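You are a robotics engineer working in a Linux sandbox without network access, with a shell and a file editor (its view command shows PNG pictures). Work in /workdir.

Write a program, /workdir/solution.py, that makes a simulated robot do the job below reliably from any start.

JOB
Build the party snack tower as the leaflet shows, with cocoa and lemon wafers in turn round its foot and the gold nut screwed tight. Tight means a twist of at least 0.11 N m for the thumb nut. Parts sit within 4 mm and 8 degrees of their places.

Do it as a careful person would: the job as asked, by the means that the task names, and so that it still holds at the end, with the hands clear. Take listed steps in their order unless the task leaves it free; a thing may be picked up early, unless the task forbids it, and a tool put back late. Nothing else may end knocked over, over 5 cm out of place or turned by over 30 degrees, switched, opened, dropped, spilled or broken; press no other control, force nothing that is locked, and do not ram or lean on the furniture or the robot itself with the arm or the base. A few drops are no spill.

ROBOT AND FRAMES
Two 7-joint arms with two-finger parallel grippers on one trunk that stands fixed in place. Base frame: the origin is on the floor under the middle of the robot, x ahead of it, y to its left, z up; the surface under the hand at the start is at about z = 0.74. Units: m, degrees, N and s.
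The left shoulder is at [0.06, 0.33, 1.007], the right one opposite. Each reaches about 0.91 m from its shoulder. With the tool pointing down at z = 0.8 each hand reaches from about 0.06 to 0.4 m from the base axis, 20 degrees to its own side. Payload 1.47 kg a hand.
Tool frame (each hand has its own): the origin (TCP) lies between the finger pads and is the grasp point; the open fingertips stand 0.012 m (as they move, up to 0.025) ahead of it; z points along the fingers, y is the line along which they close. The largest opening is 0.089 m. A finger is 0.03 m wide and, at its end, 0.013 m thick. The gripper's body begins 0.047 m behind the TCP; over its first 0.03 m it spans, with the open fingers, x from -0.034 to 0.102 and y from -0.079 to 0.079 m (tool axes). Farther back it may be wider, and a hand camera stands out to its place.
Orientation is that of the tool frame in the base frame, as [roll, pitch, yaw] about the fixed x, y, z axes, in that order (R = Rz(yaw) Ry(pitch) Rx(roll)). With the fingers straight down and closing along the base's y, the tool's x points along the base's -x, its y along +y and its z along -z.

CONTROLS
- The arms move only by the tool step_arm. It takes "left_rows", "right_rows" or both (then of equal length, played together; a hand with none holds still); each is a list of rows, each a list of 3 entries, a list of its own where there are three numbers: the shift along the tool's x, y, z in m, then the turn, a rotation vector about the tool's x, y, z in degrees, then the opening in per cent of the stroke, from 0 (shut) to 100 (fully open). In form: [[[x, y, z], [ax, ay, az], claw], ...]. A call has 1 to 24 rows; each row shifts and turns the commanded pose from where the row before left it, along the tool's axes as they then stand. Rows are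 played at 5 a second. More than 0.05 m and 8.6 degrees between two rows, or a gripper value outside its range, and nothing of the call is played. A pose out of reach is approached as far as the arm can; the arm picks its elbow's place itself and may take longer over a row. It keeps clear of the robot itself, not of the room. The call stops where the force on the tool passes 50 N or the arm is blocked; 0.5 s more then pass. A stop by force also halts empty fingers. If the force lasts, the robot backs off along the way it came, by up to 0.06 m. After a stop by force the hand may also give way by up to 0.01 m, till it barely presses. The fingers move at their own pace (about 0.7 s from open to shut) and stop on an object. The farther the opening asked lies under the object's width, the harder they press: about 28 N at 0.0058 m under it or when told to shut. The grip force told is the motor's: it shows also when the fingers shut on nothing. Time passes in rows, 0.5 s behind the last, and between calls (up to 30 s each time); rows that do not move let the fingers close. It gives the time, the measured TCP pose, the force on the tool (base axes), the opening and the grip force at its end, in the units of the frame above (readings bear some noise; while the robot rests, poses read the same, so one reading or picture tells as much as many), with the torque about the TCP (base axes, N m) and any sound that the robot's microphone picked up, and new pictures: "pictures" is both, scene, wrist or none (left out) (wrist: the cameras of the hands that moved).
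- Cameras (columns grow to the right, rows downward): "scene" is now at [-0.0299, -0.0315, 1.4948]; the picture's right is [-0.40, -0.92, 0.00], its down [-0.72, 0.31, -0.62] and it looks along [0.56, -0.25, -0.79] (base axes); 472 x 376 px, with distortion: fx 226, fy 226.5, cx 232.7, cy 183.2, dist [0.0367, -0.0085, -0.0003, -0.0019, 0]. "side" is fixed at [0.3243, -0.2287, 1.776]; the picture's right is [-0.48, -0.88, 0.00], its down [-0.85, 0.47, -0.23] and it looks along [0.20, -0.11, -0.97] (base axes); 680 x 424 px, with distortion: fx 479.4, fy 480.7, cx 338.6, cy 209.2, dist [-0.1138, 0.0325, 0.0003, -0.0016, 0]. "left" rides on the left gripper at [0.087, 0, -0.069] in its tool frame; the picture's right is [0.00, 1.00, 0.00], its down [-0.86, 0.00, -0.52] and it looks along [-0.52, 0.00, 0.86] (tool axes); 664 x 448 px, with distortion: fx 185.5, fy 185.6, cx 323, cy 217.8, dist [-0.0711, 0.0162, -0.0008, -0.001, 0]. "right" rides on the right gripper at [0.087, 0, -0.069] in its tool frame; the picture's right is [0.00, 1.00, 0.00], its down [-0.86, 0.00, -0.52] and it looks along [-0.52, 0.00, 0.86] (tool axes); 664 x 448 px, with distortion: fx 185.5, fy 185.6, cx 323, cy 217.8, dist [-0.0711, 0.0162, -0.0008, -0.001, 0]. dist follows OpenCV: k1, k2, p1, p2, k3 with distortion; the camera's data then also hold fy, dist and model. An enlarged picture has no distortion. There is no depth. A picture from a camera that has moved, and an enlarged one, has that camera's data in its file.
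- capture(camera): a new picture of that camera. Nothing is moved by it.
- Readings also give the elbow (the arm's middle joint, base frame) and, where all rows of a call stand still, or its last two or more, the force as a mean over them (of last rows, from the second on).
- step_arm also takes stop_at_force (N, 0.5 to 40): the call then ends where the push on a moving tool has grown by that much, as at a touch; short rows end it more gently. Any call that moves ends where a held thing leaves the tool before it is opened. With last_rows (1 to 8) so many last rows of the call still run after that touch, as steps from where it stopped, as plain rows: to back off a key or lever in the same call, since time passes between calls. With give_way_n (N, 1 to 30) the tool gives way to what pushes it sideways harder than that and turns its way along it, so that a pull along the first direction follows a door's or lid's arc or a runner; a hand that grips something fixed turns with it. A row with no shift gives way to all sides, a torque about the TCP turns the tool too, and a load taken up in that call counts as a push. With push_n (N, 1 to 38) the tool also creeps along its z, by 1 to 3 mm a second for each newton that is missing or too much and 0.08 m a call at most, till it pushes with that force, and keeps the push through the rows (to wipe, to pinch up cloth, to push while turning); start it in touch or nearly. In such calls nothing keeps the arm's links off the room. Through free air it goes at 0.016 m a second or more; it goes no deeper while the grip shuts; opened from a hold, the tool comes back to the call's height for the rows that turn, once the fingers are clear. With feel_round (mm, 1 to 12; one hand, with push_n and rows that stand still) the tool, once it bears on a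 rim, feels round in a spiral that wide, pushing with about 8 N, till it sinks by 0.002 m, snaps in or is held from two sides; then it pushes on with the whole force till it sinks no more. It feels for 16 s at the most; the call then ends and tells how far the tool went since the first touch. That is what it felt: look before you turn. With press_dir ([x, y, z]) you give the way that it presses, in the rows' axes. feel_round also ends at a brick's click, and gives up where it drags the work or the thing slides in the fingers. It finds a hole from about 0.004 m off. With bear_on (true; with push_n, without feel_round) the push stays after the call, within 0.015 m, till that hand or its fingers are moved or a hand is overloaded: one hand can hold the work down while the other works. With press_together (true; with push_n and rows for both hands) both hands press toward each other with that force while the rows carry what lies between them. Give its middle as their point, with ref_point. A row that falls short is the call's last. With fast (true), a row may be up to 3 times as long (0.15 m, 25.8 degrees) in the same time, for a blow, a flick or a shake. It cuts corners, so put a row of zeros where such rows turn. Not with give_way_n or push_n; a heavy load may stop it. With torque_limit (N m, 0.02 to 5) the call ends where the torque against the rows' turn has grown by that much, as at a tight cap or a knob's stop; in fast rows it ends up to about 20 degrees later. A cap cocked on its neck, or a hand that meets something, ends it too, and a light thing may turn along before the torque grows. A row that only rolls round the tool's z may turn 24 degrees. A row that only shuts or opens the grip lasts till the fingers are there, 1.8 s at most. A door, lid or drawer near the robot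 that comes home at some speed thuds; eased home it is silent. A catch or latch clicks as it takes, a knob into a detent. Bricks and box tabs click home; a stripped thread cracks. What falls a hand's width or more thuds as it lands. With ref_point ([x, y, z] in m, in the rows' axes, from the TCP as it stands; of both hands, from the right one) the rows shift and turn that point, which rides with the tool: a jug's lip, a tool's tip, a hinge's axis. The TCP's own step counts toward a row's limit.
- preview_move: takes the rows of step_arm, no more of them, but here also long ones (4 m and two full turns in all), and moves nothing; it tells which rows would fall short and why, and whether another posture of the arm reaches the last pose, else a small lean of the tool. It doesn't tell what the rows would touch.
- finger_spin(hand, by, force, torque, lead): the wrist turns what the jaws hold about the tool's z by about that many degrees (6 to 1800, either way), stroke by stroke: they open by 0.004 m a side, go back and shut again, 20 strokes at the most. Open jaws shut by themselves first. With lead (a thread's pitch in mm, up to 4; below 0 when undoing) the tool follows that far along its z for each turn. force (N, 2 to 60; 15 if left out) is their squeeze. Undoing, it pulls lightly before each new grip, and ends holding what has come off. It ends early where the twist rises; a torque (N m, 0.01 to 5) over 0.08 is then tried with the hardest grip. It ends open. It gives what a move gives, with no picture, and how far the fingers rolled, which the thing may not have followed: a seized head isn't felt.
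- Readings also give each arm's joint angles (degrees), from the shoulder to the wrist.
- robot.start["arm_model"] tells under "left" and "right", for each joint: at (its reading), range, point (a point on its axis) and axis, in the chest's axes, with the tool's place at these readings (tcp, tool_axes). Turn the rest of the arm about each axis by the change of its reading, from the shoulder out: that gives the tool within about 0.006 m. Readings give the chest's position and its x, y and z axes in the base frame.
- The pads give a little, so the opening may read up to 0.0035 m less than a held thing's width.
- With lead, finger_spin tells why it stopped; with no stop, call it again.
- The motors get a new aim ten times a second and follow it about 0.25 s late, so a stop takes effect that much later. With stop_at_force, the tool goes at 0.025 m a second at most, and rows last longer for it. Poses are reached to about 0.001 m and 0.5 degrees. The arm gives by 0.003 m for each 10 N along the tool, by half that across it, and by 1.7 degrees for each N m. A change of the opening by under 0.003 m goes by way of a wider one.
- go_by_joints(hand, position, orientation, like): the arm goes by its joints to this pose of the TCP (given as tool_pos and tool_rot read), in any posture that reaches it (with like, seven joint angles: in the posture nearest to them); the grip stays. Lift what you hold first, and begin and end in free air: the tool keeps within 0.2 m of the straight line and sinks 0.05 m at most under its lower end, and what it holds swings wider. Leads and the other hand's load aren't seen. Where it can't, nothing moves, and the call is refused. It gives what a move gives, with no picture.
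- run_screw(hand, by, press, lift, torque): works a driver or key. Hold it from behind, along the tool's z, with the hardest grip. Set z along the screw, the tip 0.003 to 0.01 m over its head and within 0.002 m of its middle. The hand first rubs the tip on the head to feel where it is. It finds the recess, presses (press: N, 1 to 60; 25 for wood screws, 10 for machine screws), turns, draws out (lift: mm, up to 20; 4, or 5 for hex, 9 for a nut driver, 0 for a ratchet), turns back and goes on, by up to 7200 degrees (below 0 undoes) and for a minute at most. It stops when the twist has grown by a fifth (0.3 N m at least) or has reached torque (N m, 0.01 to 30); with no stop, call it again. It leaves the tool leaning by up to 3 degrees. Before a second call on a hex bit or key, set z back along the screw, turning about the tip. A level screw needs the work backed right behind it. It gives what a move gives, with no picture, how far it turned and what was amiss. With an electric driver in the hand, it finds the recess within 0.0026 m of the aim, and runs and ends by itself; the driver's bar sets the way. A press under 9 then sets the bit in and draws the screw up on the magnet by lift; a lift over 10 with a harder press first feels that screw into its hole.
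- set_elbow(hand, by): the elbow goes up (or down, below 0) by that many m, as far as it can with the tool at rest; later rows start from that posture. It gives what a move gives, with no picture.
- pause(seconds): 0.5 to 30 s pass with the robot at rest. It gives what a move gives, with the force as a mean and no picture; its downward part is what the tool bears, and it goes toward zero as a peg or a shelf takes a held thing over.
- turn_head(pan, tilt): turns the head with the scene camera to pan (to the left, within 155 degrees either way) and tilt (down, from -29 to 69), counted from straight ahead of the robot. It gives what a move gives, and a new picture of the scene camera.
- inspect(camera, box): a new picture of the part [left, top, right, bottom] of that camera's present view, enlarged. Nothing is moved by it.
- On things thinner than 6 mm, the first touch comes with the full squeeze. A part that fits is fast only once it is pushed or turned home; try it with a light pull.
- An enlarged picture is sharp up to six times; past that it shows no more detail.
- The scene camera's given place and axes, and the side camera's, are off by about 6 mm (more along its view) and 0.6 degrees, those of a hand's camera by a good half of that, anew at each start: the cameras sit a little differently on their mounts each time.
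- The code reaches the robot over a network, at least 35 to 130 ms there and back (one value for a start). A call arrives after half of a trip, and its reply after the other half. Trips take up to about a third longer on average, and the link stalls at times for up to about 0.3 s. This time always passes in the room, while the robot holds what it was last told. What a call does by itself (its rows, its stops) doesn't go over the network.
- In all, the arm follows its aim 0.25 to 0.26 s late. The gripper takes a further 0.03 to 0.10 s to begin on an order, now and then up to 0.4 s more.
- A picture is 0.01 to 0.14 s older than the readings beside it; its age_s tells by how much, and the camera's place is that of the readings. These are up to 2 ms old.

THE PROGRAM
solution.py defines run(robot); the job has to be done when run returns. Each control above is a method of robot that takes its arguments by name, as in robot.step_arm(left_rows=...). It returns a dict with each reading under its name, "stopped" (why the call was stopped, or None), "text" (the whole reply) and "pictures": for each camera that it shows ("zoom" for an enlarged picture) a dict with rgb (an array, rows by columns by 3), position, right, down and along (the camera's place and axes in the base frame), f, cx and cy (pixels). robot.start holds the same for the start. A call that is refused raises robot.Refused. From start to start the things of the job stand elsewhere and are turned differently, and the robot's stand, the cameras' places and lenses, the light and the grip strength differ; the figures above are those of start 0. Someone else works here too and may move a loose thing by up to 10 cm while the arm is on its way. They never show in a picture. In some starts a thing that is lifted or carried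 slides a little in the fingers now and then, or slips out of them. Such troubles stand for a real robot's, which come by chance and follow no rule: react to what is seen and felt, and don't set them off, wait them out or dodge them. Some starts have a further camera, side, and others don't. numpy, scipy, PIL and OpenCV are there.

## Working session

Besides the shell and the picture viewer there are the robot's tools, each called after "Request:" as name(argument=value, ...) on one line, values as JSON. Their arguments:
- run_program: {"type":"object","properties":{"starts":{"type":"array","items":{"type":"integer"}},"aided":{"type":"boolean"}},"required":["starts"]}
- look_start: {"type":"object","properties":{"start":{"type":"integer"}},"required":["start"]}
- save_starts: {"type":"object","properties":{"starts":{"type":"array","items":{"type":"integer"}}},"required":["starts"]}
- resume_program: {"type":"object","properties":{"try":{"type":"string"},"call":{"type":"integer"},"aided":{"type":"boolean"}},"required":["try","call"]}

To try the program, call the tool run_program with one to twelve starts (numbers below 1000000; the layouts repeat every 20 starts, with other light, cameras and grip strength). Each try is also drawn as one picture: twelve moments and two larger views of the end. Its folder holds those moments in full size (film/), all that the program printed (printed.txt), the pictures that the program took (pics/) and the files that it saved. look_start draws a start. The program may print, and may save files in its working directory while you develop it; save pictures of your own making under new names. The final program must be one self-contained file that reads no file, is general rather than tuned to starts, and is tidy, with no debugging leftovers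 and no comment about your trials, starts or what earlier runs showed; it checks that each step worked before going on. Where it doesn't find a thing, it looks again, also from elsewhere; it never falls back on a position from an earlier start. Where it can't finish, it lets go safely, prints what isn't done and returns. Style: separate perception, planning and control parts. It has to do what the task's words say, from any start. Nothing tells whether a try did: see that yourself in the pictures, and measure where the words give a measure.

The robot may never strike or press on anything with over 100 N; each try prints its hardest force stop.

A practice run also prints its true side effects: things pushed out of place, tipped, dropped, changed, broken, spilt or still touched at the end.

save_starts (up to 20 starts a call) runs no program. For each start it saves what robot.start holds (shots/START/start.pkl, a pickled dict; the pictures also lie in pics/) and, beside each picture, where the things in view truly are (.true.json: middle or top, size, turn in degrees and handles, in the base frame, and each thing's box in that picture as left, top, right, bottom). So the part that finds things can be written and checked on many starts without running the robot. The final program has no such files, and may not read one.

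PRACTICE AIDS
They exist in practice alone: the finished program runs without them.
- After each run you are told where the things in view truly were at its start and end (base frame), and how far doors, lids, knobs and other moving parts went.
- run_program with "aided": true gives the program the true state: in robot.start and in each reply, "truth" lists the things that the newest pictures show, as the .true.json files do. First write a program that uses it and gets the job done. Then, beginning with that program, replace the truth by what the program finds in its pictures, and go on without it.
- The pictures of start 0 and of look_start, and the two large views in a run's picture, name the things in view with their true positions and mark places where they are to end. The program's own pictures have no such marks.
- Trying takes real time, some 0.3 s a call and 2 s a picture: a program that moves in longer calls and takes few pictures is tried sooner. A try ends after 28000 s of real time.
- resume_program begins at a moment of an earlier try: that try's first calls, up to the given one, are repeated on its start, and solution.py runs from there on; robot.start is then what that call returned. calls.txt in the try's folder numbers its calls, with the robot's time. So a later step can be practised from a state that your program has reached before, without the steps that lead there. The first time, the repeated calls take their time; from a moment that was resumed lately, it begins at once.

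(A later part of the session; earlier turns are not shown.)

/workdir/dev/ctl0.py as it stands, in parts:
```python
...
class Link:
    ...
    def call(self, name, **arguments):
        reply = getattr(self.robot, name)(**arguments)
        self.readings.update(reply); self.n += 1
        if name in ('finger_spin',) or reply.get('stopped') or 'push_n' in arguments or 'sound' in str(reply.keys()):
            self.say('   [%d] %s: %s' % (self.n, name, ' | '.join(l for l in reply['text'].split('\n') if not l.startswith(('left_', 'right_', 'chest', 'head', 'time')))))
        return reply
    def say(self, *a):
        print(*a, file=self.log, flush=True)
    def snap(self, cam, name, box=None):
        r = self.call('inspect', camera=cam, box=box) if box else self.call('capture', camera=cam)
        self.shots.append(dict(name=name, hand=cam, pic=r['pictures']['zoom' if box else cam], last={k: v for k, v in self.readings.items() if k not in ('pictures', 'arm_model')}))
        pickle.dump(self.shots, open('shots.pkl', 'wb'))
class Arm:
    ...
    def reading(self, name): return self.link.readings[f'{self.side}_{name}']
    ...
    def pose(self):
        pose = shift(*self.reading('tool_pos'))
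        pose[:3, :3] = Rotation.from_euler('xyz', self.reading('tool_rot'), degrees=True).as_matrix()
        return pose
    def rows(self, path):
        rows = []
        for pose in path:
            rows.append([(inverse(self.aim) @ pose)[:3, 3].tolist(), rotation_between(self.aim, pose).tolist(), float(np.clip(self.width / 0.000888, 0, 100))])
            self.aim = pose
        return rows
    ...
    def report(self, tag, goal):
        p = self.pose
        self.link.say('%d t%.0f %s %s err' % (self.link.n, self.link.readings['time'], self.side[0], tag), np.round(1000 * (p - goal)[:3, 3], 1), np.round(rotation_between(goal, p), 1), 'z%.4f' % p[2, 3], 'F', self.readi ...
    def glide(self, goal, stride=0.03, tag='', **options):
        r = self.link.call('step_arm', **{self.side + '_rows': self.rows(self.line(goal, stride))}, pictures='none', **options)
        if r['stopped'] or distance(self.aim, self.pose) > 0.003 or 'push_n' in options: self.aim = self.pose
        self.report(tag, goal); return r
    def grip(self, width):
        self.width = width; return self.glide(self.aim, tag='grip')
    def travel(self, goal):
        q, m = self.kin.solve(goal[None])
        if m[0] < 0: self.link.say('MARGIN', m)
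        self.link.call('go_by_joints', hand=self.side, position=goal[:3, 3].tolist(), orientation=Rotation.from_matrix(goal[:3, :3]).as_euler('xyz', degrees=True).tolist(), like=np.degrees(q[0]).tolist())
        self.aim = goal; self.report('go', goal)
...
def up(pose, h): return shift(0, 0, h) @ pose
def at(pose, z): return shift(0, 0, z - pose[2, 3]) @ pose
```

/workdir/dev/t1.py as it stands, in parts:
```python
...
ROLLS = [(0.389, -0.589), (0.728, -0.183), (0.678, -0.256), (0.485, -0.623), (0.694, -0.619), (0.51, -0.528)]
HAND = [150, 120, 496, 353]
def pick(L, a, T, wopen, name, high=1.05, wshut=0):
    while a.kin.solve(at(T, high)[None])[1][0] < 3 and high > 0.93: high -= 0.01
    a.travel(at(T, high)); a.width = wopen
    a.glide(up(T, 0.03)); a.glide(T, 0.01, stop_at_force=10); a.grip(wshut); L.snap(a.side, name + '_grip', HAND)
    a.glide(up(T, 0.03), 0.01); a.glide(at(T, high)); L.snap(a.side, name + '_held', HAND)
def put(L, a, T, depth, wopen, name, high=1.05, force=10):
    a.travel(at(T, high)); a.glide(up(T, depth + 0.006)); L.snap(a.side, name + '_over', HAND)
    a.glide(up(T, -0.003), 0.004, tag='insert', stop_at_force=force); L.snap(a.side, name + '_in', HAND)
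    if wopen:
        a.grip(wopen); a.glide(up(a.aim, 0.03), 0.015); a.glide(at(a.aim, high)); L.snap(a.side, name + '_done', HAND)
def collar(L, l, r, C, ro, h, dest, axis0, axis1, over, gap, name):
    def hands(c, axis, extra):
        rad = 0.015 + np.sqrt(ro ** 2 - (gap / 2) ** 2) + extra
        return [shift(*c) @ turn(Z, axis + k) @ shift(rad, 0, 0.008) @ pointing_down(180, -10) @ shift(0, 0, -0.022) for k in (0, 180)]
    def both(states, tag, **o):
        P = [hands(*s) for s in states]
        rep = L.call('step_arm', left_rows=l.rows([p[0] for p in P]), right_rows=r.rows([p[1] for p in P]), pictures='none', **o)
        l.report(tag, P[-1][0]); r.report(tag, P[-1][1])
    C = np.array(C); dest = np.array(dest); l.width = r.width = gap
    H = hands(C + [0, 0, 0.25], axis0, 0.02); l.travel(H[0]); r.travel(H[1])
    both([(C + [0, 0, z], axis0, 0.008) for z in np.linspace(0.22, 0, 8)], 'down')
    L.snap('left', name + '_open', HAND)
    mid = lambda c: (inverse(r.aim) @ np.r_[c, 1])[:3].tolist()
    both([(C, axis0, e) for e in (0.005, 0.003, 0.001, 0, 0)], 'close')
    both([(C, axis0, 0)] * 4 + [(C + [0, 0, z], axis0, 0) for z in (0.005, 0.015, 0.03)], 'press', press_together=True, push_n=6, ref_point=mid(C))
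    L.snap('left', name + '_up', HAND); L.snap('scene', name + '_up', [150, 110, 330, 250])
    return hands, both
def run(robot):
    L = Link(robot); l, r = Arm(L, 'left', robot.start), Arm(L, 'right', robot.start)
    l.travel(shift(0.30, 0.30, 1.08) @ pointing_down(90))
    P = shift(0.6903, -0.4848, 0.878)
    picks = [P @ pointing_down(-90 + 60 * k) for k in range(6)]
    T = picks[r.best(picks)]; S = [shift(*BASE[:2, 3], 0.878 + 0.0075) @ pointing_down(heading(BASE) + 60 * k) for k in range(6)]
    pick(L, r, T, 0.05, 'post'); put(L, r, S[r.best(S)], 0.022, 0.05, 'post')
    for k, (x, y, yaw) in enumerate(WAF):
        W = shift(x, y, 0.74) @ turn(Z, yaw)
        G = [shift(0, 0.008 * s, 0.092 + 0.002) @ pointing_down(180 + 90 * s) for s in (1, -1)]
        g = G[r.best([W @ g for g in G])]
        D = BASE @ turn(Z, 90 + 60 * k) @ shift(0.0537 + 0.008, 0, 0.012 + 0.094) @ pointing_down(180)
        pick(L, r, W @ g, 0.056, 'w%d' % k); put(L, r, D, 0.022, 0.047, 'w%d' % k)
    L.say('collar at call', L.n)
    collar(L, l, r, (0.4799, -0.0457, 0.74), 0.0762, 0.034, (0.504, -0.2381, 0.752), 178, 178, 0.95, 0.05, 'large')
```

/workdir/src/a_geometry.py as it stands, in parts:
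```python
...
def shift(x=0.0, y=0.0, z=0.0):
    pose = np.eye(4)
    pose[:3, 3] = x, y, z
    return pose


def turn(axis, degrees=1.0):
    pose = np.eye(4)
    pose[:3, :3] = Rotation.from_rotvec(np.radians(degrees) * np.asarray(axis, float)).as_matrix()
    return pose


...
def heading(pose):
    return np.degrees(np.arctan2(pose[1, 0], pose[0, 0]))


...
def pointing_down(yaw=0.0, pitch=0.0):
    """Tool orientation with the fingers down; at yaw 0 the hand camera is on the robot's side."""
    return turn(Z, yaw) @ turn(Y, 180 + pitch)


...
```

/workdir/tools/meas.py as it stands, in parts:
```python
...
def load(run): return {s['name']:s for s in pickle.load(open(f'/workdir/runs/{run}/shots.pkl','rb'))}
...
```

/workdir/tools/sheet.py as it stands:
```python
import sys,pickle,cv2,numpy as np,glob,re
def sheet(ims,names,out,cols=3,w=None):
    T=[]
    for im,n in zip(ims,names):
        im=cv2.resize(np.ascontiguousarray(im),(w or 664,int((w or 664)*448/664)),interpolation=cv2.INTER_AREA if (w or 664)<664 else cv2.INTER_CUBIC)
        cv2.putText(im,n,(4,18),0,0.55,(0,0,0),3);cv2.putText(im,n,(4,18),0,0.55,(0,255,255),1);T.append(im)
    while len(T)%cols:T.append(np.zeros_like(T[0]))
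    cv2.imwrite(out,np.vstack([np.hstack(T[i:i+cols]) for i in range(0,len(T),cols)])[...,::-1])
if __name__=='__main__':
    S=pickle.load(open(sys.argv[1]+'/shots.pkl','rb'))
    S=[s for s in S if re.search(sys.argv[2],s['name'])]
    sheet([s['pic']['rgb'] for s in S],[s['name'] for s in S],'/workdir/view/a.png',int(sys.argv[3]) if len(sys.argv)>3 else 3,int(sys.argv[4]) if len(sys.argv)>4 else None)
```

View /workdir/view/a.png

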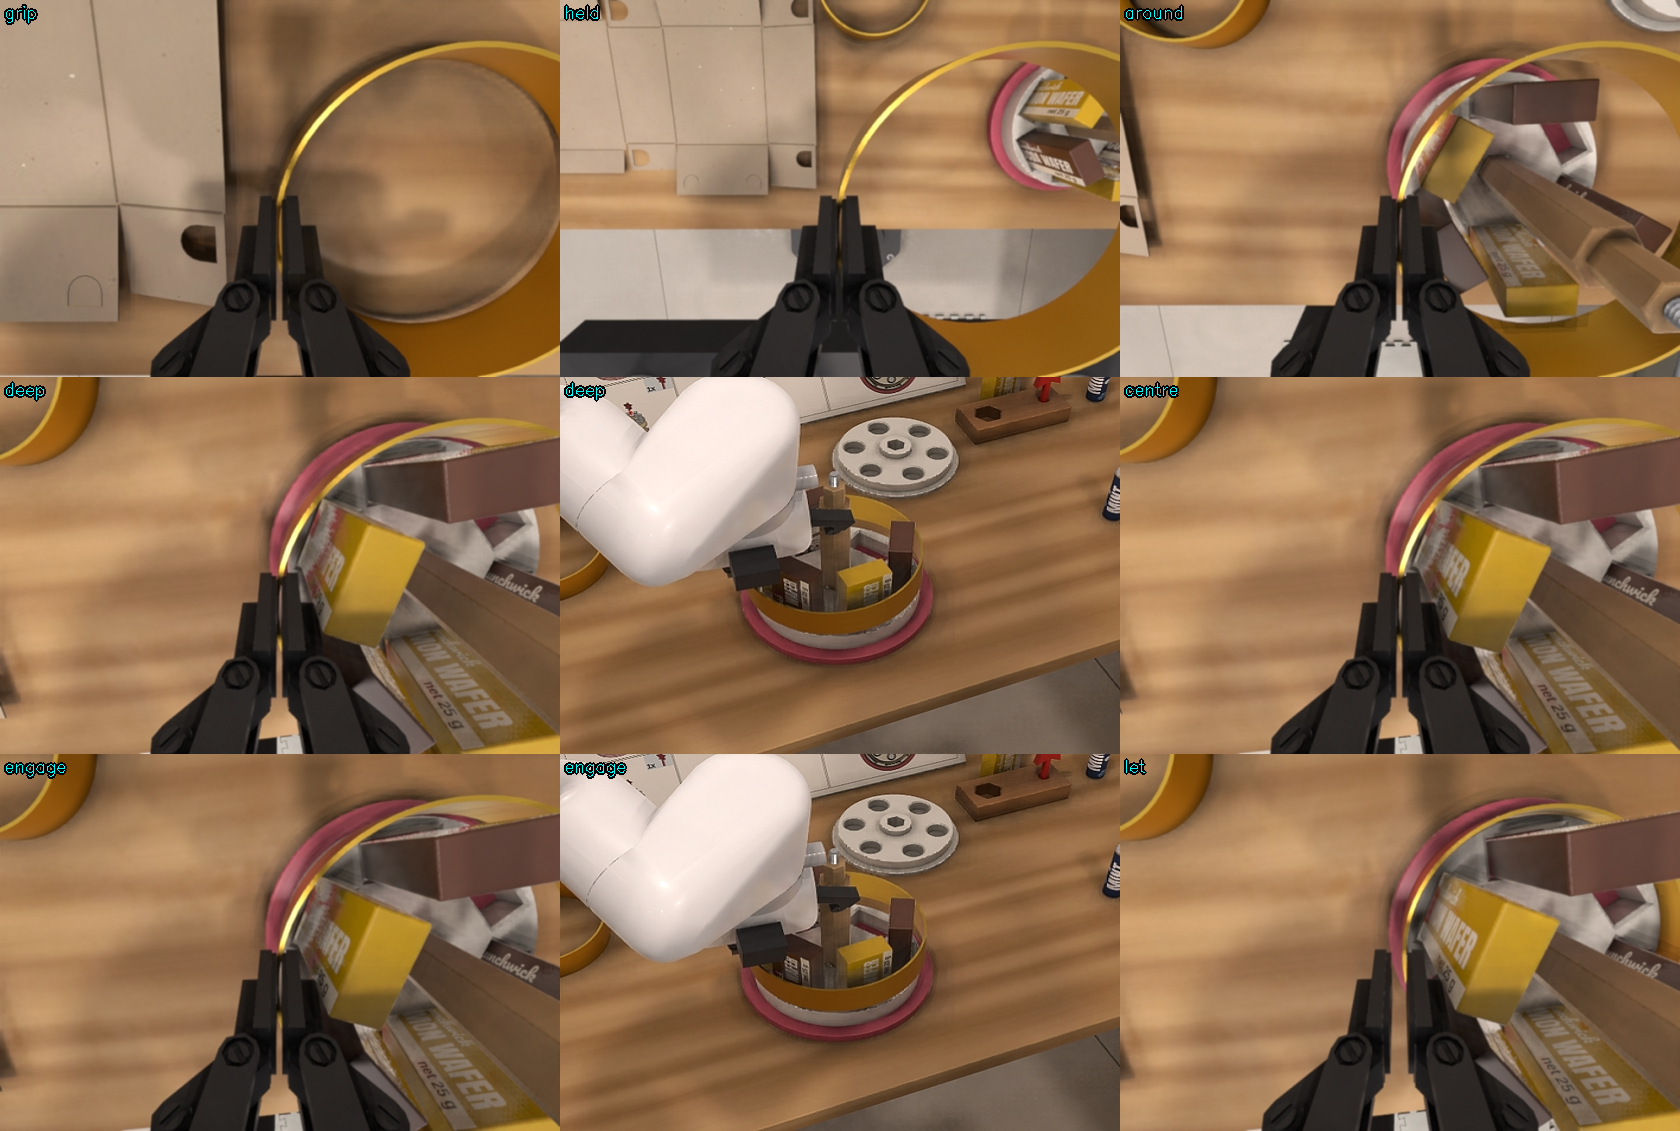

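```bash
cd /workdir && tail -2 runs/010_start0/calls.txt; python3 - <<'EOF'
s=open('dev/t1.py').read()
head=s[:s.index('def collar')]
open('dev/t4.py','w').write(head+'''
def run(robot):
    st = pickle.load(open('/workdir/shots/0/start.pkl', 'rb'))
    L = Link(robot); L.call("pause", seconds=0.5); r = Arm(L, "right", st); l = Arm(L, 'left', st)
    l.travel(shift(0.30, 0.30, 1.08) @ pointing_down(90))
    B = shift(0.504, -0.2413, 0.74) @ turn(Z, -88)
    CAM = shift(-0.087, 0, 0.069)
    for yaw in (180, 110):
        r.travel(shift(0.504, -0.2413, 0.88) @ pointing_down(yaw, 0) @ turn(Y, -31) @ shift(0, 0, -0.21) @ turn(Y, 31) @ CAM); L.call('pause', seconds=0.5); L.snap('right', 'tower%d' % yaw, [175, 118, 471, 318])
    T = shift(0.6741, -0.3723, 0.74 + 0.0187 + 0.025) @ pointing_down(180)
    pick(L, r, T, 0.05, 'tier')
    S = [shift(*B[:2, 3], 0.8875 + 0.0187 + 0.025) @ pointing_down(182 + 60 * k) for k in (0,)]
    D = S[0]
    r.travel(at(D, 1.03)); r.glide(up(D, 0.045)); L.snap('right', 'tier_over', HAND)
    r.glide(up(D, -0.003), 0.003, tag='insert', stop_at_force=5); L.snap('right', 'tier_in', HAND)
    if r.pose[2, 3] > D[2, 3] + 0.004:
        rep = L.call('step_arm', right_rows=r.rows([r.aim] * 3), push_n=10, feel_round=4, pictures='none'); r.report('feel', D); r.aim = r.pose
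    if r.pose[2, 3] > D[2, 3] + 0.004:
        r.glide(at(r.aim, D[2, 3] - 0.003), 0.003, tag='insert', stop_at_force=10)
    L.snap('right', 'tier_in2', HAND)
    r.grip(0.05); r.glide(up(r.aim, 0.03), 0.015); r.glide(at(r.aim, 1.05)); L.snap('right', 'tier_done', HAND)
    L.say('nut at', L.n)
    N = shift(0.6836, -0.1383, 0.74 + 0.017 + 0.025) @ pointing_down(180)
    pick(L, r, N, 0.045, 'nut', high=1.02)
    D = shift(*B[:2, 3], 0.913 + 0.017 + 0.025) @ pointing_down(180)
    r.travel(at(D, 1.03)); r.glide(up(D, 0.025)); L.snap('right', 'nut_over', HAND)
    r.glide(D, 0.002, tag='insert', stop_at_force=4); L.snap('right', 'nut_in', HAND)
    L.say('spin at', L.n)
    for k in range(3):
        rep = L.call('finger_spin', hand='right', by=720, lead=1.25, torque=0.15); r.report('spin', D); L.snap('right', 'nut_spin%d' % k, HAND)
''')
EOF
cat src/a_geometry.py dev/kin.py dev/ctl0.py dev/t4.py > solution.py
```

```text
133 182.2 s inspect
134 182.3 s inspect
```

Request:
resume_program(try="010_start0", call=132)

```text
start 0: the program ran to its end; ended at 395 s after 45 calls; force stops 0; side effects: none; picture: runs/011_start0/film.png
truly, at the start (base frame, m): tower base middle [0.504, -0.238, 0.757], turned -87.0 degrees; six-sided post middle [0.69, -0.485, 0.831], turned -90.0 degrees; cocoa wafer middle [0.5, -0.391, 0.786], turned 31.0 degrees; lemon wafer middle [0.447, -0.552, 0.786], turned -171.0 degrees; cocoa wafer middle [0.477, -0.48, 0.786], turned -154.0 degrees; lemon wafer middle [0.403, -0.64, 0.786], turned -67.0 degrees; cocoa wafer middle [0.605, -0.468, 0.786], turned -10.0 degrees; lemon wafer middle [0.732, -0.522, 0.786], turned -75.0 degrees; upper tier middle [0.674, -0.372, 0.753], turned -90.0 degrees; mint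 roll middle [0.389, -0.589, 0.775], turned 173.0 degrees; mint roll middle [0.728, -0.183, 0.775], turned -74.0 degrees; mint roll middle [0.678, -0.256, 0.775], turned 145.0 degrees; mint roll middle [0.485, -0.623, 0.775], turned -52.0 degrees; mint roll middle [0.694, -0.619, 0.775], turned -68.0 degrees; mint roll middle [0.51, -0.528, 0.775], turned -37.0 degrees; large gold collar middle [0.479, -0.045, 0.757], turned -82.0 degrees
truly, at the end (base frame, m): tower base middle [0.504, -0.24, 0.757], turned -93.0 degrees; six-sided post middle [0.503, -0.24, 0.838], turned -35.0 degrees; cocoa wafer middle [0.557, -0.243, 0.798], turned 87.0 degrees; lemon wafer middle [0.534, -0.195, 0.798], turned -33.0 degrees; cocoa wafer middle [0.479, -0.192, 0.798], turned 27.0 degrees; lemon wafer middle [0.45, -0.238, 0.798], turned 86.0 degrees; cocoa wafer middle [0.474, -0.286, 0.798], turned -33.0 degrees; lemon wafer middle [0.732, -0.522, 0.786], turned -75.0 degrees; upper tier middle [0.503, -0.24, 0.9], turned -95.0 degrees; mint roll middle [0.389, -0.589, 0.775], turned 173.0 degrees; mint roll middle [0.728, -0.183, 0.775], turned -74.0 degrees; mint roll middle [0.678, -0.256, 0.775], turned 145.0 degrees; mint roll middle [0.485, -0.623, 0.775], turned -52.0 degrees; mint roll middle [0.694, -0.619, 0.775], turned -68.0 degrees; mint roll middle [0.51, -0.528, 0.775], turned -37.0 degrees; large gold collar middle [0.503, -0.24, 0.769], turned -96.0 degrees
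```

```bash
cd /workdir; grep -v "go err" runs/011_start0/log.txt | sed 's/[a-z]* joints allow[^|]*|//' | cut -c1-420; python3 tools/sheet.py runs/011_start0 'tower180|tier_(held|over|done)|nut_(held|over|in|spin0|spin2)' 3 560
```

```text
10 t198 r  err [-1.2  0.4 -2.2] [ 0.1  0.2 -0. ] z0.8115 F [-0.3, 0.0, 0.6] T [0.0, -0.03, -0.02] w 0.0499 0.0
11 t200 r  err [-0.4  0.4 -1.4] [ 0.1  0.2 -0. ] z0.7823 F [0.2, -0.9, 0.0] T [-0.01, 0.02, 0.0] w 0.0499 0.1
12 t202 r grip err [ 0.2  0.4 -0.5] [-0.   0.2 -0. ] z0.7832 F [-0.2, -0.7, 0.8] T [-0.13, 0.02, -0.01] w 0.0319 28.2
14 t203 r  err [ 0.4  1.9 -0.1] [-0.  0. -0.] z0.8136 F [-0.4, 0.0, -0.7] T [0.01, 0.0, -0.01] w 0.0319 28.1
15 t205 r  err [-1.1  0.6 -0.2] [-0.  0. -0.] z1.0498 F [0.4, -0.1, 0.0] T [0.03, -0.03, -0.02] w 0.0319 27.9
18 t208 r  err [ 0.4 -0.2 -0.5] [-0.   0.1  0.2] z0.9757 F [-0.2, 0.9, -0.6] T [0.0, -0.01, 0.02] w 0.0319 28.1
   [20] step_arm:  stopped in row 16 (right hand): the force on the tool changed by as much as was asked; the commanded pose now lies on the row's line, as far along as the tool got
20 t213 r insert err [ 0.6 -0.3  2.1] [-0.   0.1  0.1] z0.9303 F [-0.7, -0.5, 0.7] T [0.0, 0.01, -0.01] w 0.0319 28.3
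23 t214 r grip err [0. 0. 0.] [-0.  -0.   0.1] z0.9303 F [0.9, -0.9, -0.3] T [0.0, 0.01, -0.01] w 0.0503 0.1
24 t215 r  err [-0.8  1.1  1.3] [0. 0. 0.] z0.9616 F [0.6, 0.2, 0.6] T [0.01, 0.0, -0.02] w 0.0503 0.0
25 t216 r  err [-2.5 -2.8  2.3] [-0.  -0.   0.1] z1.0523 F [-0.6, 0.3, 0.4] T [0.04, 0.0, 0.01] w 0.0503 0.0
nut at 26
28 t220 r  err [ 0.1 -1.5 -0.5] [-0.1  0.1 -0.2] z0.8115 F [0.7, 0.1, 0.3] T [0.01, -0.01, 0.02] w 0.0453 0.0
29 t222 r  err [ 0.   0.1 -0.1] [-0.1  0.1 -0.2] z0.7819 F [0.1, 0.3, -0.7] T [-0.02, -0.01, -0.02] w 0.0453 0.1
30 t224 r grip err [ 0.  -0.4  0.1] [-0.1  0.1 -0.2] z0.7821 F [0.8, -0.4, -0.1] T [-0.01, 0.01, -0.02] w 0.0302 27.5
32 t225 r  err [ 1.2 -0.1 -0.4] [-0.1  0.  -0.2] z0.8116 F [0.5, 0.2, 0.5] T [0.01, -0.01, 0.03] w 0.0302 27.9
33 t228 r  err [-2.3  0.7  1.8] [-0.1  0.1 -0.2] z1.0218 F [0.0, -0.5, -0.6] T [0.02, 0.01, 0.01] w 0.0302 27.6
36 t231 r  err [ 1.8 -0.4  0.5] [-0.1  0.2 -0.2] z0.9805 F [0.2, -0.6, 0.9] T [-0.03, 0.05, 0.05] w 0.0302 27.5
   [38] step_arm:  stopped in row 12 (right hand): the force on the tool changed by as much as was asked; the commanded pose now lies on the row's line, as far along as the tool got
38 t234 r insert err [1.2 1.  7.9] [-0.1  0.2 -0.2] z0.9629 F [-0.3, -0.4, -0.2] T [-0.04, -0.04, -0.01] w 0.0302 27.5
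spin at 39
   [40] finger_spin: fingers rolled: 720.0 | strokes: 6
40 t285 r spin err [0.9 1.3 6.3] [ 0.9 -0.1  0.5] z0.9613 F [0.3, 0.1, -0.8] T [-0.02, -0.02, 0.0] w 0.045 0.0
   [42] finger_spin: fingers rolled: 720.0 | strokes: 6
42 t336 r spin err [-0.8  0.4  4.6] [1.3 0.1 0.2] z0.9596 F [-0.8, 0.3, 0.0] T [0.0, -0.02, 0.01] w 0.045 0.1
   [44] finger_spin: fingers rolled: 683.0 | strokes: 7 | stopped: the twist at the wrist rose to the torque asked for
44 t394 r spin err [ 0.2 -0.1  3.3] [ 1.4  0.3 -1.5] z0.9583 F [-0.2, 0.0, -0.8] T [0.03, 0.01, 0.01] w 0.0444 0.0
```

View /workdir/view/a.png

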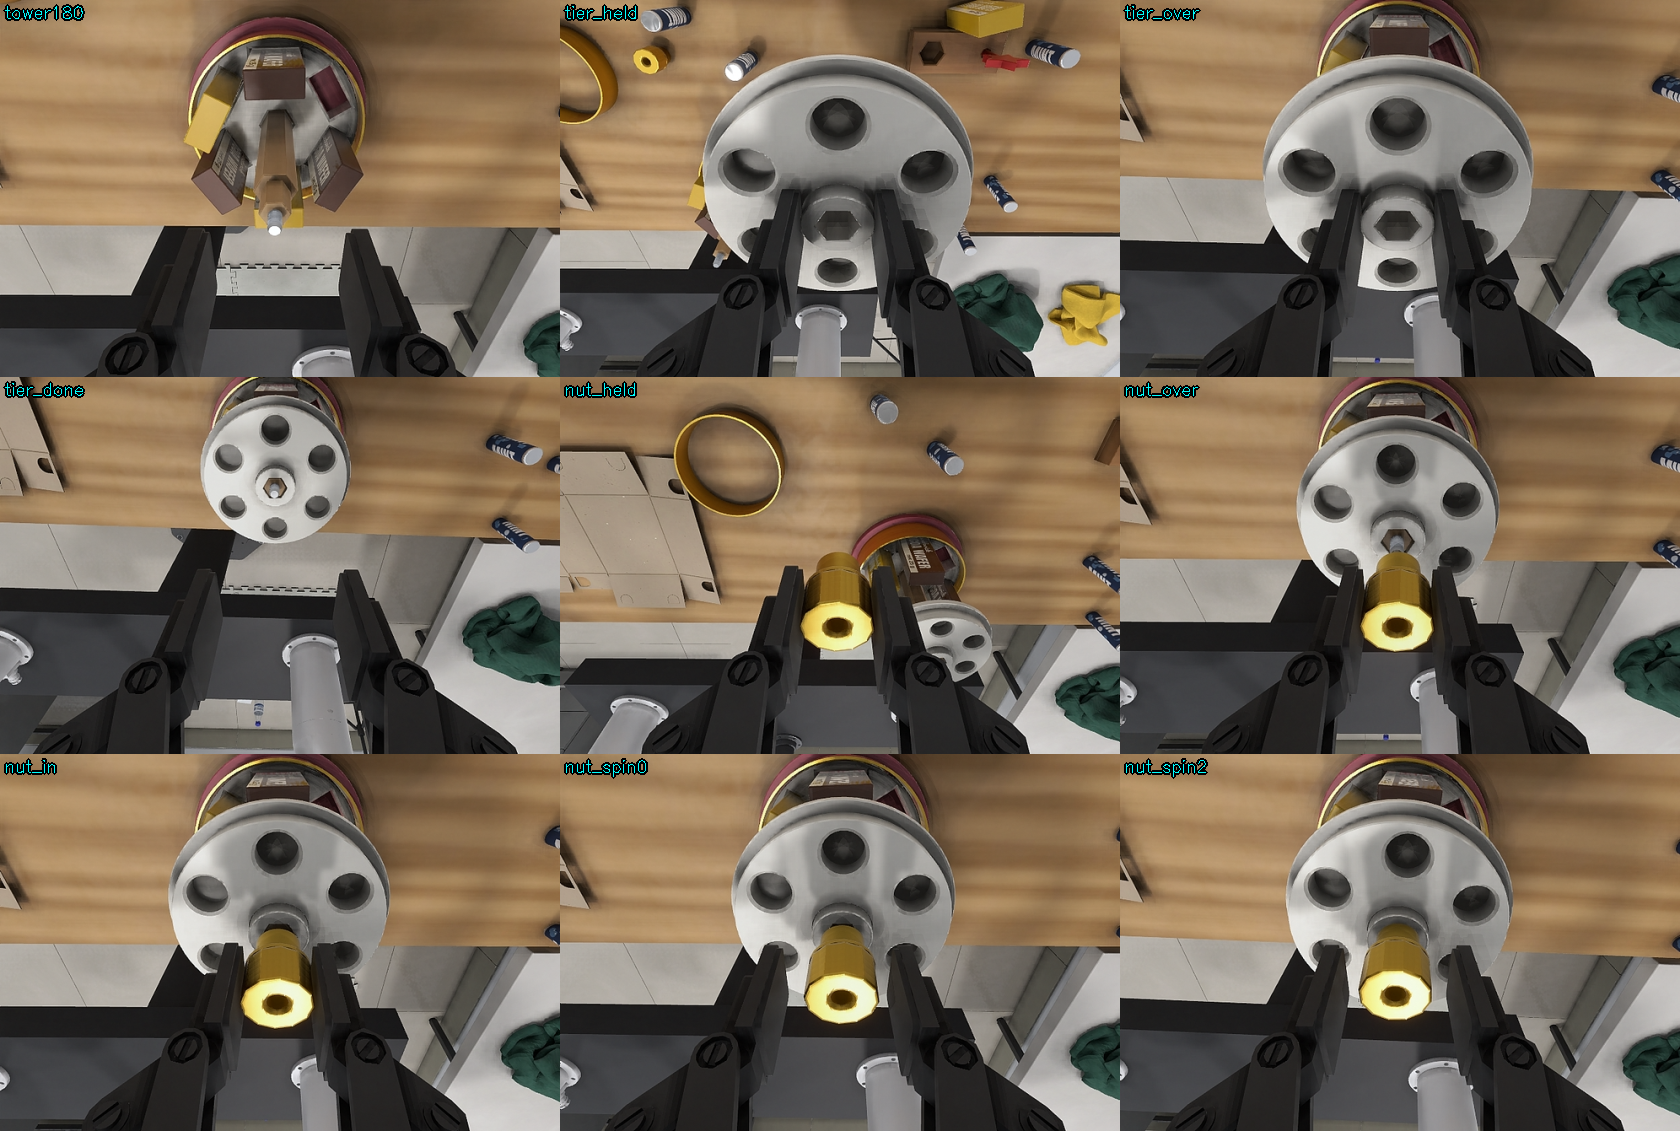

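```bash
cd /workdir && tail -1 runs/011_start0/calls.txt; python3 - <<'EOF'
s=open('dev/t1.py').read()
head=s[:s.index('def collar')]
open('dev/t5.py','w').write(head+'''
def run(robot):
    st = pickle.load(open('/workdir/shots/0/start.pkl', 'rb'))
    L = Link(robot); L.call("pause", seconds=0.5); r = Arm(L, "right", st); l = Arm(L, 'left', st)
    B = shift(0.503, -0.240, 0.74) @ turn(Z, -95)
    r.glide(shift(*B[:2, 3], 0.956) @ pointing_down(heading(r.pose) + 180)); r.grip(0)
    def twist(deg, n, **o):
        a = heading(r.pose); r.aim = r.pose
        rep = L.call('step_arm', right_rows=r.rows([r.aim @ turn(Z, deg * (i + 1) / n) for i in range(n)]), pictures='none', **o); r.aim = r.pose
        L.say('turned %.1f' % (a - heading(r.pose)), o, r.reading('ft_torque'), r.reading('wrist_force'), 'z', r.pose[2, 3], rep['stopped'])
    twist(0, 6, push_n=15, bear_on=True)
    for k in range(4): twist(-3, 3, push_n=15, bear_on=True)
    L.snap('right', 'tw0', HAND)
    for k in range(8): twist(3, 3, push_n=15, bear_on=True)
    L.snap('right', 'tw1', HAND)
    for lim in (0.1, 0.1, 0.2, 0.2, 0.3): twist(48, 24, push_n=15, bear_on=True, torque_limit=lim)
    L.snap('right', 'tw2', HAND)
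    r.grip(0.05); r.glide(up(r.pose, 0.05)); L.snap('right', 'tw3', HAND)
''')
EOF
cat src/a_geometry.py dev/kin.py dev/ctl0.py dev/t5.py > solution.py
```

```text
177 394.4 s inspect
```

Request:
resume_program(try="011_start0", call=176)

```text
start 0: the program ran to its end; ended at 426 s after 27 calls; force stops 0; side effects: none; picture: runs/012_start0/film.png
truly, at the start (base frame, m): tower base middle [0.504, -0.238, 0.757], turned -87.0 degrees; six-sided post middle [0.69, -0.485, 0.831], turned -90.0 degrees; cocoa wafer middle [0.5, -0.391, 0.786], turned 31.0 degrees; lemon wafer middle [0.447, -0.552, 0.786], turned -171.0 degrees; cocoa wafer middle [0.477, -0.48, 0.786], turned -154.0 degrees; lemon wafer middle [0.403, -0.64, 0.786], turned -67.0 degrees; cocoa wafer middle [0.605, -0.468, 0.786], turned -10.0 degrees; lemon wafer middle [0.732, -0.522, 0.786], turned -75.0 degrees; upper tier middle [0.674, -0.372, 0.753], turned -90.0 degrees; mint roll middle [0.389, -0.589, 0.775], turned 173.0 degrees; mint roll middle [0.728, -0.183, 0.775], turned -74.0 degrees; mint roll middle [0.678, -0.256, 0.775], turned 145.0 degrees; mint roll middle [0.485, -0.623, 0.775], turned -52.0 degrees; mint roll middle [0.694, -0.619, 0.775], turned -68.0 degrees; mint roll middle [0.51, -0.528, 0.775], turned -37.0 degrees; large gold collar middle [0.479, -0.045, 0.757], turned -82.0 degrees
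truly, at the end (base frame, m): tower base middle [0.504, -0.24, 0.757], turned -91.0 degrees; six-sided post middle [0.503, -0.24, 0.838], turned -34.0 degrees; cocoa wafer middle [0.557, -0.241, 0.798], turned 89.0 degrees; lemon wafer middle [0.532, -0.193, 0.798], turned -31.0 degrees; cocoa wafer middle [0.478, -0.192, 0.798], turned 29.0 degrees; lemon wafer middle [0.45, -0.239, 0.798], turned 88.0 degrees; cocoa wafer middle [0.476, -0.286, 0.798], turned -31.0 degrees; lemon wafer middle [0.732, -0.522, 0.786], turned -75.0 degrees; upper tier middle [0.503, -0.24, 0.9], turned -97.0 degrees; mint roll middle [0.389, -0.589, 0.775], turned 173.0 degrees; mint roll middle [0.728, -0.183, 0.775], turned -74.0 degrees; mint roll middle [0.678, -0.256, 0.775], turned 145.0 degrees; mint roll middle [0.485, -0.623, 0.775], turned -52.0 degrees; mint roll middle [0.694, -0.619, 0.775], turned -68.0 degrees; mint roll middle [0.51, -0.528, 0.775], turned -37.0 degrees; large gold collar middle [0.503, -0.24, 0.769], turned -94.0 degrees
```

```bash
cd /workdir; grep -v "go err" runs/012_start0/log.txt | sed 's/[a-z]* joints allow[^|]*|\?//' | grep -v "step_arm: *$" | cut -c1-260
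```

```text
2 t398 r  err [ 0.7 -0.4  0.3] [-0.   0.3 -0. ] z0.9563 F [0.3, 0.2, -1.0] T [-0.01, -0.01, 0.02] w 0.0459 0.1
3 t399 r grip err [ 0.7 -0.3  0.5] [-0.   0.3 -0. ] z0.9565 F [-0.1, -0.2, 0.3] T [-0.01, 0.01, 0.02] w 0.0292 28.1
turned 0.0 {'push_n': 15, 'bear_on': True} [-0.07, 0.11, 0.01] [-0.8, -0.2, 14.0] z 0.9563 None
turned -2.6 {'push_n': 15, 'bear_on': True} [0.05, 0.06, -0.02] [-0.2, 0.5, 15.1] z 0.9562 None
turned -2.9 {'push_n': 15, 'bear_on': True} [0.01, -0.03, -0.05] [-0.4, -0.8, 13.4] z 0.956 None
turned -3.1 {'push_n': 15, 'bear_on': True} [0.02, -0.05, -0.16] [-1.1, -0.1, 14.2] z 0.9558 None
turned -2.6 {'push_n': 15, 'bear_on': True} [0.07, 0.06, -0.2] [-2.2, 1.1, 14.3] z 0.9557 None
turned 2.2 {'push_n': 15, 'bear_on': True} [0.06, 0.09, 0.01] [-1.5, 0.3, 16.2] z 0.9557 None
turned 2.9 {'push_n': 15, 'bear_on': True} [0.07, 0.09, 0.04] [-1.5, 0.6, 14.2] z 0.9556 None
turned 2.9 {'push_n': 15, 'bear_on': True} [-0.01, -0.11, 0.12] [-0.9, -0.5, 13.5] z 0.9555 None
turned 2.8 {'push_n': 15, 'bear_on': True} [-0.07, 0.06, 0.31] [-1.9, -1.1, 14.6] z 0.9554 None
turned 2.6 {'push_n': 15, 'bear_on': True} [-0.14, 0.06, 0.41] [-2.4, -0.6, 16.3] z 0.9551 None
turned 3.4 {'push_n': 15, 'bear_on': True} [-0.1, 0.05, 0.35] [-2.1, -0.9, 14.9] z 0.9545 None
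turned 3.0 {'push_n': 15, 'bear_on': True} [-0.11, 0.09, 0.27] [-1.3, 0.1, 14.2] z 0.954 None
turned 3.0 {'push_n': 15, 'bear_on': True} [-0.18, 0.02, 0.37] [-1.0, -1.5, 14.7] z 0.9537 None
   [19] step_arm:  stopped in row 11 (right hand): the torque grew by the amount asked; the commanded pose is now the measured one
turned 18.6 {'push_n': 15, 'bear_on': True, 'torque_limit': 0.1} [0.04, 0.09, 0.16] [0.0, -0.9, 1.4] z 0.9538 stopped in row 11 (right hand): the torque grew by the amount asked; the commanded pose is now the measured one
   [20] step_arm:  stopped in row 2 (right hand): the torque grew by the amount asked; the commanded pose is now the measured one
turned 0.2 {'push_n': 15, 'bear_on': True, 'torque_limit': 0.1} [-0.05, -0.05, 0.09] [0.4, 0.2, -0.9] z 0.9538 stopped in row 2 (right hand): the torque grew by the amount asked; the commanded pose is now the measured one
   [21] step_arm:  stopped in row 2 (right hand): the torque grew by the amount asked; the commanded pose is now the measured one
turned 0.4 {'push_n': 15, 'bear_on': True, 'torque_limit': 0.2} [0.0, 0.06, 0.02] [0.1, 0.1, 1.8] z 0.9539 stopped in row 2 (right hand): the torque grew by the amount asked; the commanded pose is now the measured one
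   [22] step_arm:  stopped in row 3 (right hand): the torque grew by the amount asked; the commanded pose is now the measured one
turned 1.3 {'push_n': 15, 'bear_on': True, 'torque_limit': 0.2} [-0.01, 0.03, 0.03] [-1.0, -0.5, 0.9] z 0.954 stopped in row 3 (right hand): the torque grew by the amount asked; the commanded pose is now the measured one
   [23] step_arm:  stopped in row 3 (right hand): the torque grew by the amount asked; the commanded pose is now the measured one
turned 1.2 {'push_n': 15, 'bear_on': True, 'torque_limit': 0.3} [-0.02, 0.05, 0.02] [-0.6, 0.1, 0.8] z 0.9543 stopped in row 3 (right hand): the torque grew by the amount asked; the commanded pose is now the measured one
25 t425 r grip err [ 0.1  0.  -0.2] [ 0.   0.  -0.1] z0.9541 F [0.8, 0.3, 0.0] T [0.01, -0.01, 0.02] w 0.0505 0.0
26 t426 r  err [-1.  -0.2 -0.6] [-0.  -0.   0.1] z1.0035 F [-0.3, -0.4, -0.6] T [-0.01, 0.02, -0.01] w 0.0505 0.0
```

```bash
cd /workdir && python3 - <<'EOF'
s=open('dev/t1.py').read()
head=s[:s.index('def collar')]
open('dev/t6.py','w').write(head+'''
def run(robot):
    st = pickle.load(open('/workdir/shots/0/start.pkl', 'rb'))
    L = Link(robot); L.call("pause", seconds=0.5); r = Arm(L, "right", st); l = Arm(L, 'left', st)
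    B = shift(0.503, -0.240, 0.74) @ turn(Z, -95)
    r.width = 0.05; r.glide(up(r.pose, 0.08))
    for k, (x, y) in enumerate([ROLLS[2], ROLLS[5], ROLLS[3]]):
        T = shift(x, y, 0.74 + 0.05 + 0.025) @ pointing_down(180)
        D = B @ turn(Z, 90 + 60 * (k + 1)) @ shift(0.0418, 0, 0.1525 + 0.075) @ pointing_down(180 * (k < 2))
        pick(L, r, T, 0.036, 'r%d' % k, high=1.06); put(L, r, D, 0.013, 0.028, 'r%d' % k, high=1.07, force=6)
    r.travel(shift(0.40, -0.48, 1.08) @ pointing_down(180))
    G = shift(0, 0.0601, 0.030 - 0.010) @ pointing_down(180, 0) @ shift(0, 0, -0.025)
    C = shift(0.6593, -0.0091, 0.74)
    l.travel(up(C @ G, 0.15)); l.width = 0.016; l.glide(up(C @ G, 0.02)); l.glide(C @ G, 0.005); l.grip(0)
    l.glide(up(C @ G, 0.03), 0.01); l.glide(at(C @ G, 1.0)); L.snap('left', 'small_held', HAND)
    D = shift(0.503, -0.240, 0.8925) @ turn(Z, -5) @ G
    l.glide(up(D, 0.1)); l.glide(up(D, 0.065), 0.01); l.glide(up(D, 0.018), 0.004, stop_at_force=5); L.snap('left', 'small_over', HAND)
    l.glide(up(D, -0.002), 0.002, tag='insert', stop_at_force=5); L.snap('left', 'small_in', HAND)
    l.grip(0.006); l.glide(up(l.aim, 0.06), 0.01); l.glide(up(l.aim, 0.04)); L.snap('left', 'small_done', HAND)
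    l.travel(shift(0.30, 0.30, 1.08) @ pointing_down(90))
    T = shift(0.6902, -0.5494, 0.8064 - 0.005 + 0.025) @ pointing_down(90)
    pick(L, r, T, 0.024, 'star', high=1.0)
    D = shift(0.503, -0.240, 0.948 + 0.057 + 0.025) @ pointing_down(85)
    r.travel(up(D, 0.04)); r.glide(up(D, 0.006), 0.01); L.snap('right', 'star_over', HAND)
    r.glide(up(D, -0.03), 0.002, tag='insert', stop_at_force=5); L.snap('right', 'star_in', HAND)
    r.grip(0.024); r.glide(up(r.aim, 0.05), 0.015); L.snap('right', 'star_done', HAND)
    r.travel(shift(0.36, -0.36, 1.08) @ pointing_down(40)); L.call('pause', seconds=0.5); L.snap('right', 'end', [175, 118, 471, 318]); L.snap('scene', 'end', [170, 110, 290, 206])
''')
EOF
cat src/a_geometry.py dev/kin.py dev/ctl0.py dev/t6.py > solution.py
```

```text
(no output)
```

Request:
resume_program(try="011_start0", call=176)

```text
start 0: the program ran to its end; ended at 512 s after 92 calls; force stops 0; side effects: none; picture: runs/013_start0/film.png
truly, at the start (base frame, m): tower base middle [0.504, -0.238, 0.757], turned -87.0 degrees; six-sided post middle [0.69, -0.485, 0.831], turned -90.0 degrees; cocoa wafer middle [0.5, -0.391, 0.786], turned 31.0 degrees; lemon wafer middle [0.447, -0.552, 0.786], turned -171.0 degrees; cocoa wafer middle [0.477, -0.48, 0.786], turned -154.0 degrees; lemon wafer middle [0.403, -0.64, 0.786], turned -67.0 degrees; cocoa wafer middle [0.605, -0.468, 0.786], turned -10.0 degrees; lemon wafer middle [0.732, -0.522, 0.786], turned -75.0 degrees; upper tier middle [0.674, -0.372, 0.753], turned -90.0 degrees; mint roll middle [0.389, -0.589, 0.775], turned 173.0 degrees; mint roll middle [0.728, -0.183, 0.775], turned -74.0 degrees; mint roll middle [0.678, -0.256, 0.775], turned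 145.0 degrees; mint roll middle [0.485, -0.623, 0.775], turned -52.0 degrees; mint roll middle [0.694, -0.619, 0.775], turned -68.0 degrees; mint roll middle [0.51, -0.528, 0.775], turned -37.0 degrees; large gold collar middle [0.479, -0.045, 0.757], turned -82.0 degrees
truly, at the end (base frame, m): tower base middle [0.503, -0.24, 0.757], turned -91.0 degrees; six-sided post middle [0.502, -0.238, 0.839], turned -32.0 degrees; cocoa wafer middle [0.557, -0.241, 0.798], turned 89.0 degrees; lemon wafer middle [0.532, -0.193, 0.798], turned -31.0 degrees; cocoa wafer middle [0.477, -0.193, 0.798], turned 29.0 degrees; lemon wafer middle [0.45, -0.239, 0.798], turned 88.0 degrees; cocoa wafer middle [0.476, -0.286, 0.798], turned -31.0 degrees; lemon wafer middle [0.732, -0.522, 0.786], turned -75.0 degrees; upper tier middle [0.502, -0.237, 0.9], turned -94.0 degrees; mint roll middle [0.389, -0.589, 0.775], turned 173.0 degrees; mint roll middle [0.728, -0.183, 0.775], turned -74.0 degrees; mint roll middle [0.525, -0.201, 0.927], turned -158.0 degrees; mint roll middle [0.46, -0.234, 0.927], turned -58.0 degrees; mint roll middle [0.694, -0.619, 0.775], turned -68.0 degrees; mint roll middle [0.483, -0.199, 0.926], turned 80.0 degrees; large gold collar middle [0.503, -0.24, 0.769], turned -94.0 degrees
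```

```bash
cd /workdir; grep  "insert\|MARG\|heard\| l " runs/013_start0/log.txt | sed 's/[a-z]* joints allow[^|]*|\?//' | grep -v "step_arm: *$" | cut -c1-200; python3 tools/sheet.py runs/013_start0 'r1_(held|over)|small_(held|in|done)|star_(over|done)|end' 3 560
```

```text
14 t414 r insert err [ 0.6 -1.9  1.9] [-0.  -0.2 -0.1] z0.9664 F [0.1, 0.2, 1.4] T [0.08, 0.0, 0.0] w 0.0196 27.9
31 t434 r insert err [ 0.3 -0.6  1.3] [-0.1  0.   0. ] z0.9658 F [-0.3, -0.3, 3.1] T [0.03, 0.05, 0.0] w 0.0196 27.6
48 t455 r insert err [ 0.9 -0.3  5. ] [-0.1  0.  -0.2] z0.9695 F [0.4, -0.9, 0.6] T [0.02, 0.03, -0.02] w 0.02 27.7
55 t464 l go err [ 0.5 -0.5  0.1] [ 0.  0. -0.] z0.9351 F [-0.2, 0.8, -0.4] T [0.05, 0.0, 0.0] w 0.0065 0.0
56 t466 l  err [-1.9 -0.   1. ] [-0.  -0.1 -0. ] z0.8060 F [0.0, 0.0, 0.3] T [0.04, 0.01, -0.03] w 0.0153 0.0
57 t467 l  err [-0.6 -0.   2.5] [-0.  0. -0.] z0.7875 F [-0.4, 0.0, 0.2] T [-0.02, -0.01, -0.03] w 0.0153 0.1
58 t468 l grip err [-0.8  0.3  1.5] [-0.  -0.1 -0. ] z0.7865 F [0.7, -0.5, -0.4] T [0.04, 0.0, 0.0] w 0.0037 25.0
59 t469 l  err [-1.1  0.4  0.2] [-0.  -0.1 -0. ] z0.8152 F [-0.2, -0.8, -1.0] T [0.0, -0.02, -0.03] w 0.0037 25.4
60 t472 l  err [-1.2  2.6 -0.9] [-0.  -0.1 -0. ] z0.9991 F [0.5, 0.3, -1.0] T [0.02, -0.04, 0.01] w 0.0037 25.3
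62 t474 l  err [27.2 44.  -7.9] [-0.  -0.1 -0.8] z1.0296 F [-0.5, 0.9, -0.4] T [-0.01, 0.0, 0.01] w 0.0037 25.8
63 t476 l  err [2.  3.  0.3] [-0.1  0.  -0.3] z1.0028 F [-0.3, -0.9, 0.2] T [0.02, 0.0, 0.03] w 0.0037 25.3
64 t479 l  err [ 0.8 -2.   1.1] [-0.1  0.3  0.2] z0.9566 F [0.2, 0.6, 0.0] T [-0.01, 0.0, 0.0] w 0.0037 25.7
66 t481 l insert err [ 1.3 -1.6 15.4] [-0.1  0.3  0.2] z0.9509 F [-0.3, 0.5, 0.8] T [0.06, 0.03, 0.04] w 0.0037 25.0
68 t483 l grip err [ 1.  -0.5  0.1] [0. 0. 0.] z0.9510 F [0.5, -0.4, -0.5] T [0.02, 0.01, -0.01] w 0.006 0.0
69 t484 l  err [ -1.8   1.6 -10.5] [ 0.  -0.1 -0. ] z1.0004 F [0.3, -0.5, 0.0] T [-0.01, -0.03, -0.01] w 0.006 0.1
70 t485 l  err [ -0.3   1.2 -37.2] [0. 0. 0.] z1.0032 F [0.1, 0.2, 0.6] T [0.02, 0.0, 0.01] w 0.006 0.0
72 t489 l go err [-0.3  0.6 -0.2] [-0.1  0.1 -0.1] z1.0798 F [-0.5, 0.3, -0.3] T [-0.01, 0.0, 0.0] w 0.006 0.0
84 t506 r insert err [ 0.8 -0.2 13.7] [ 0.  -0.2  0.1] z1.0137 F [1.1, 0.8, 0.2] T [0.04, 0.02, -0.03] w 0.0079 28.2
```

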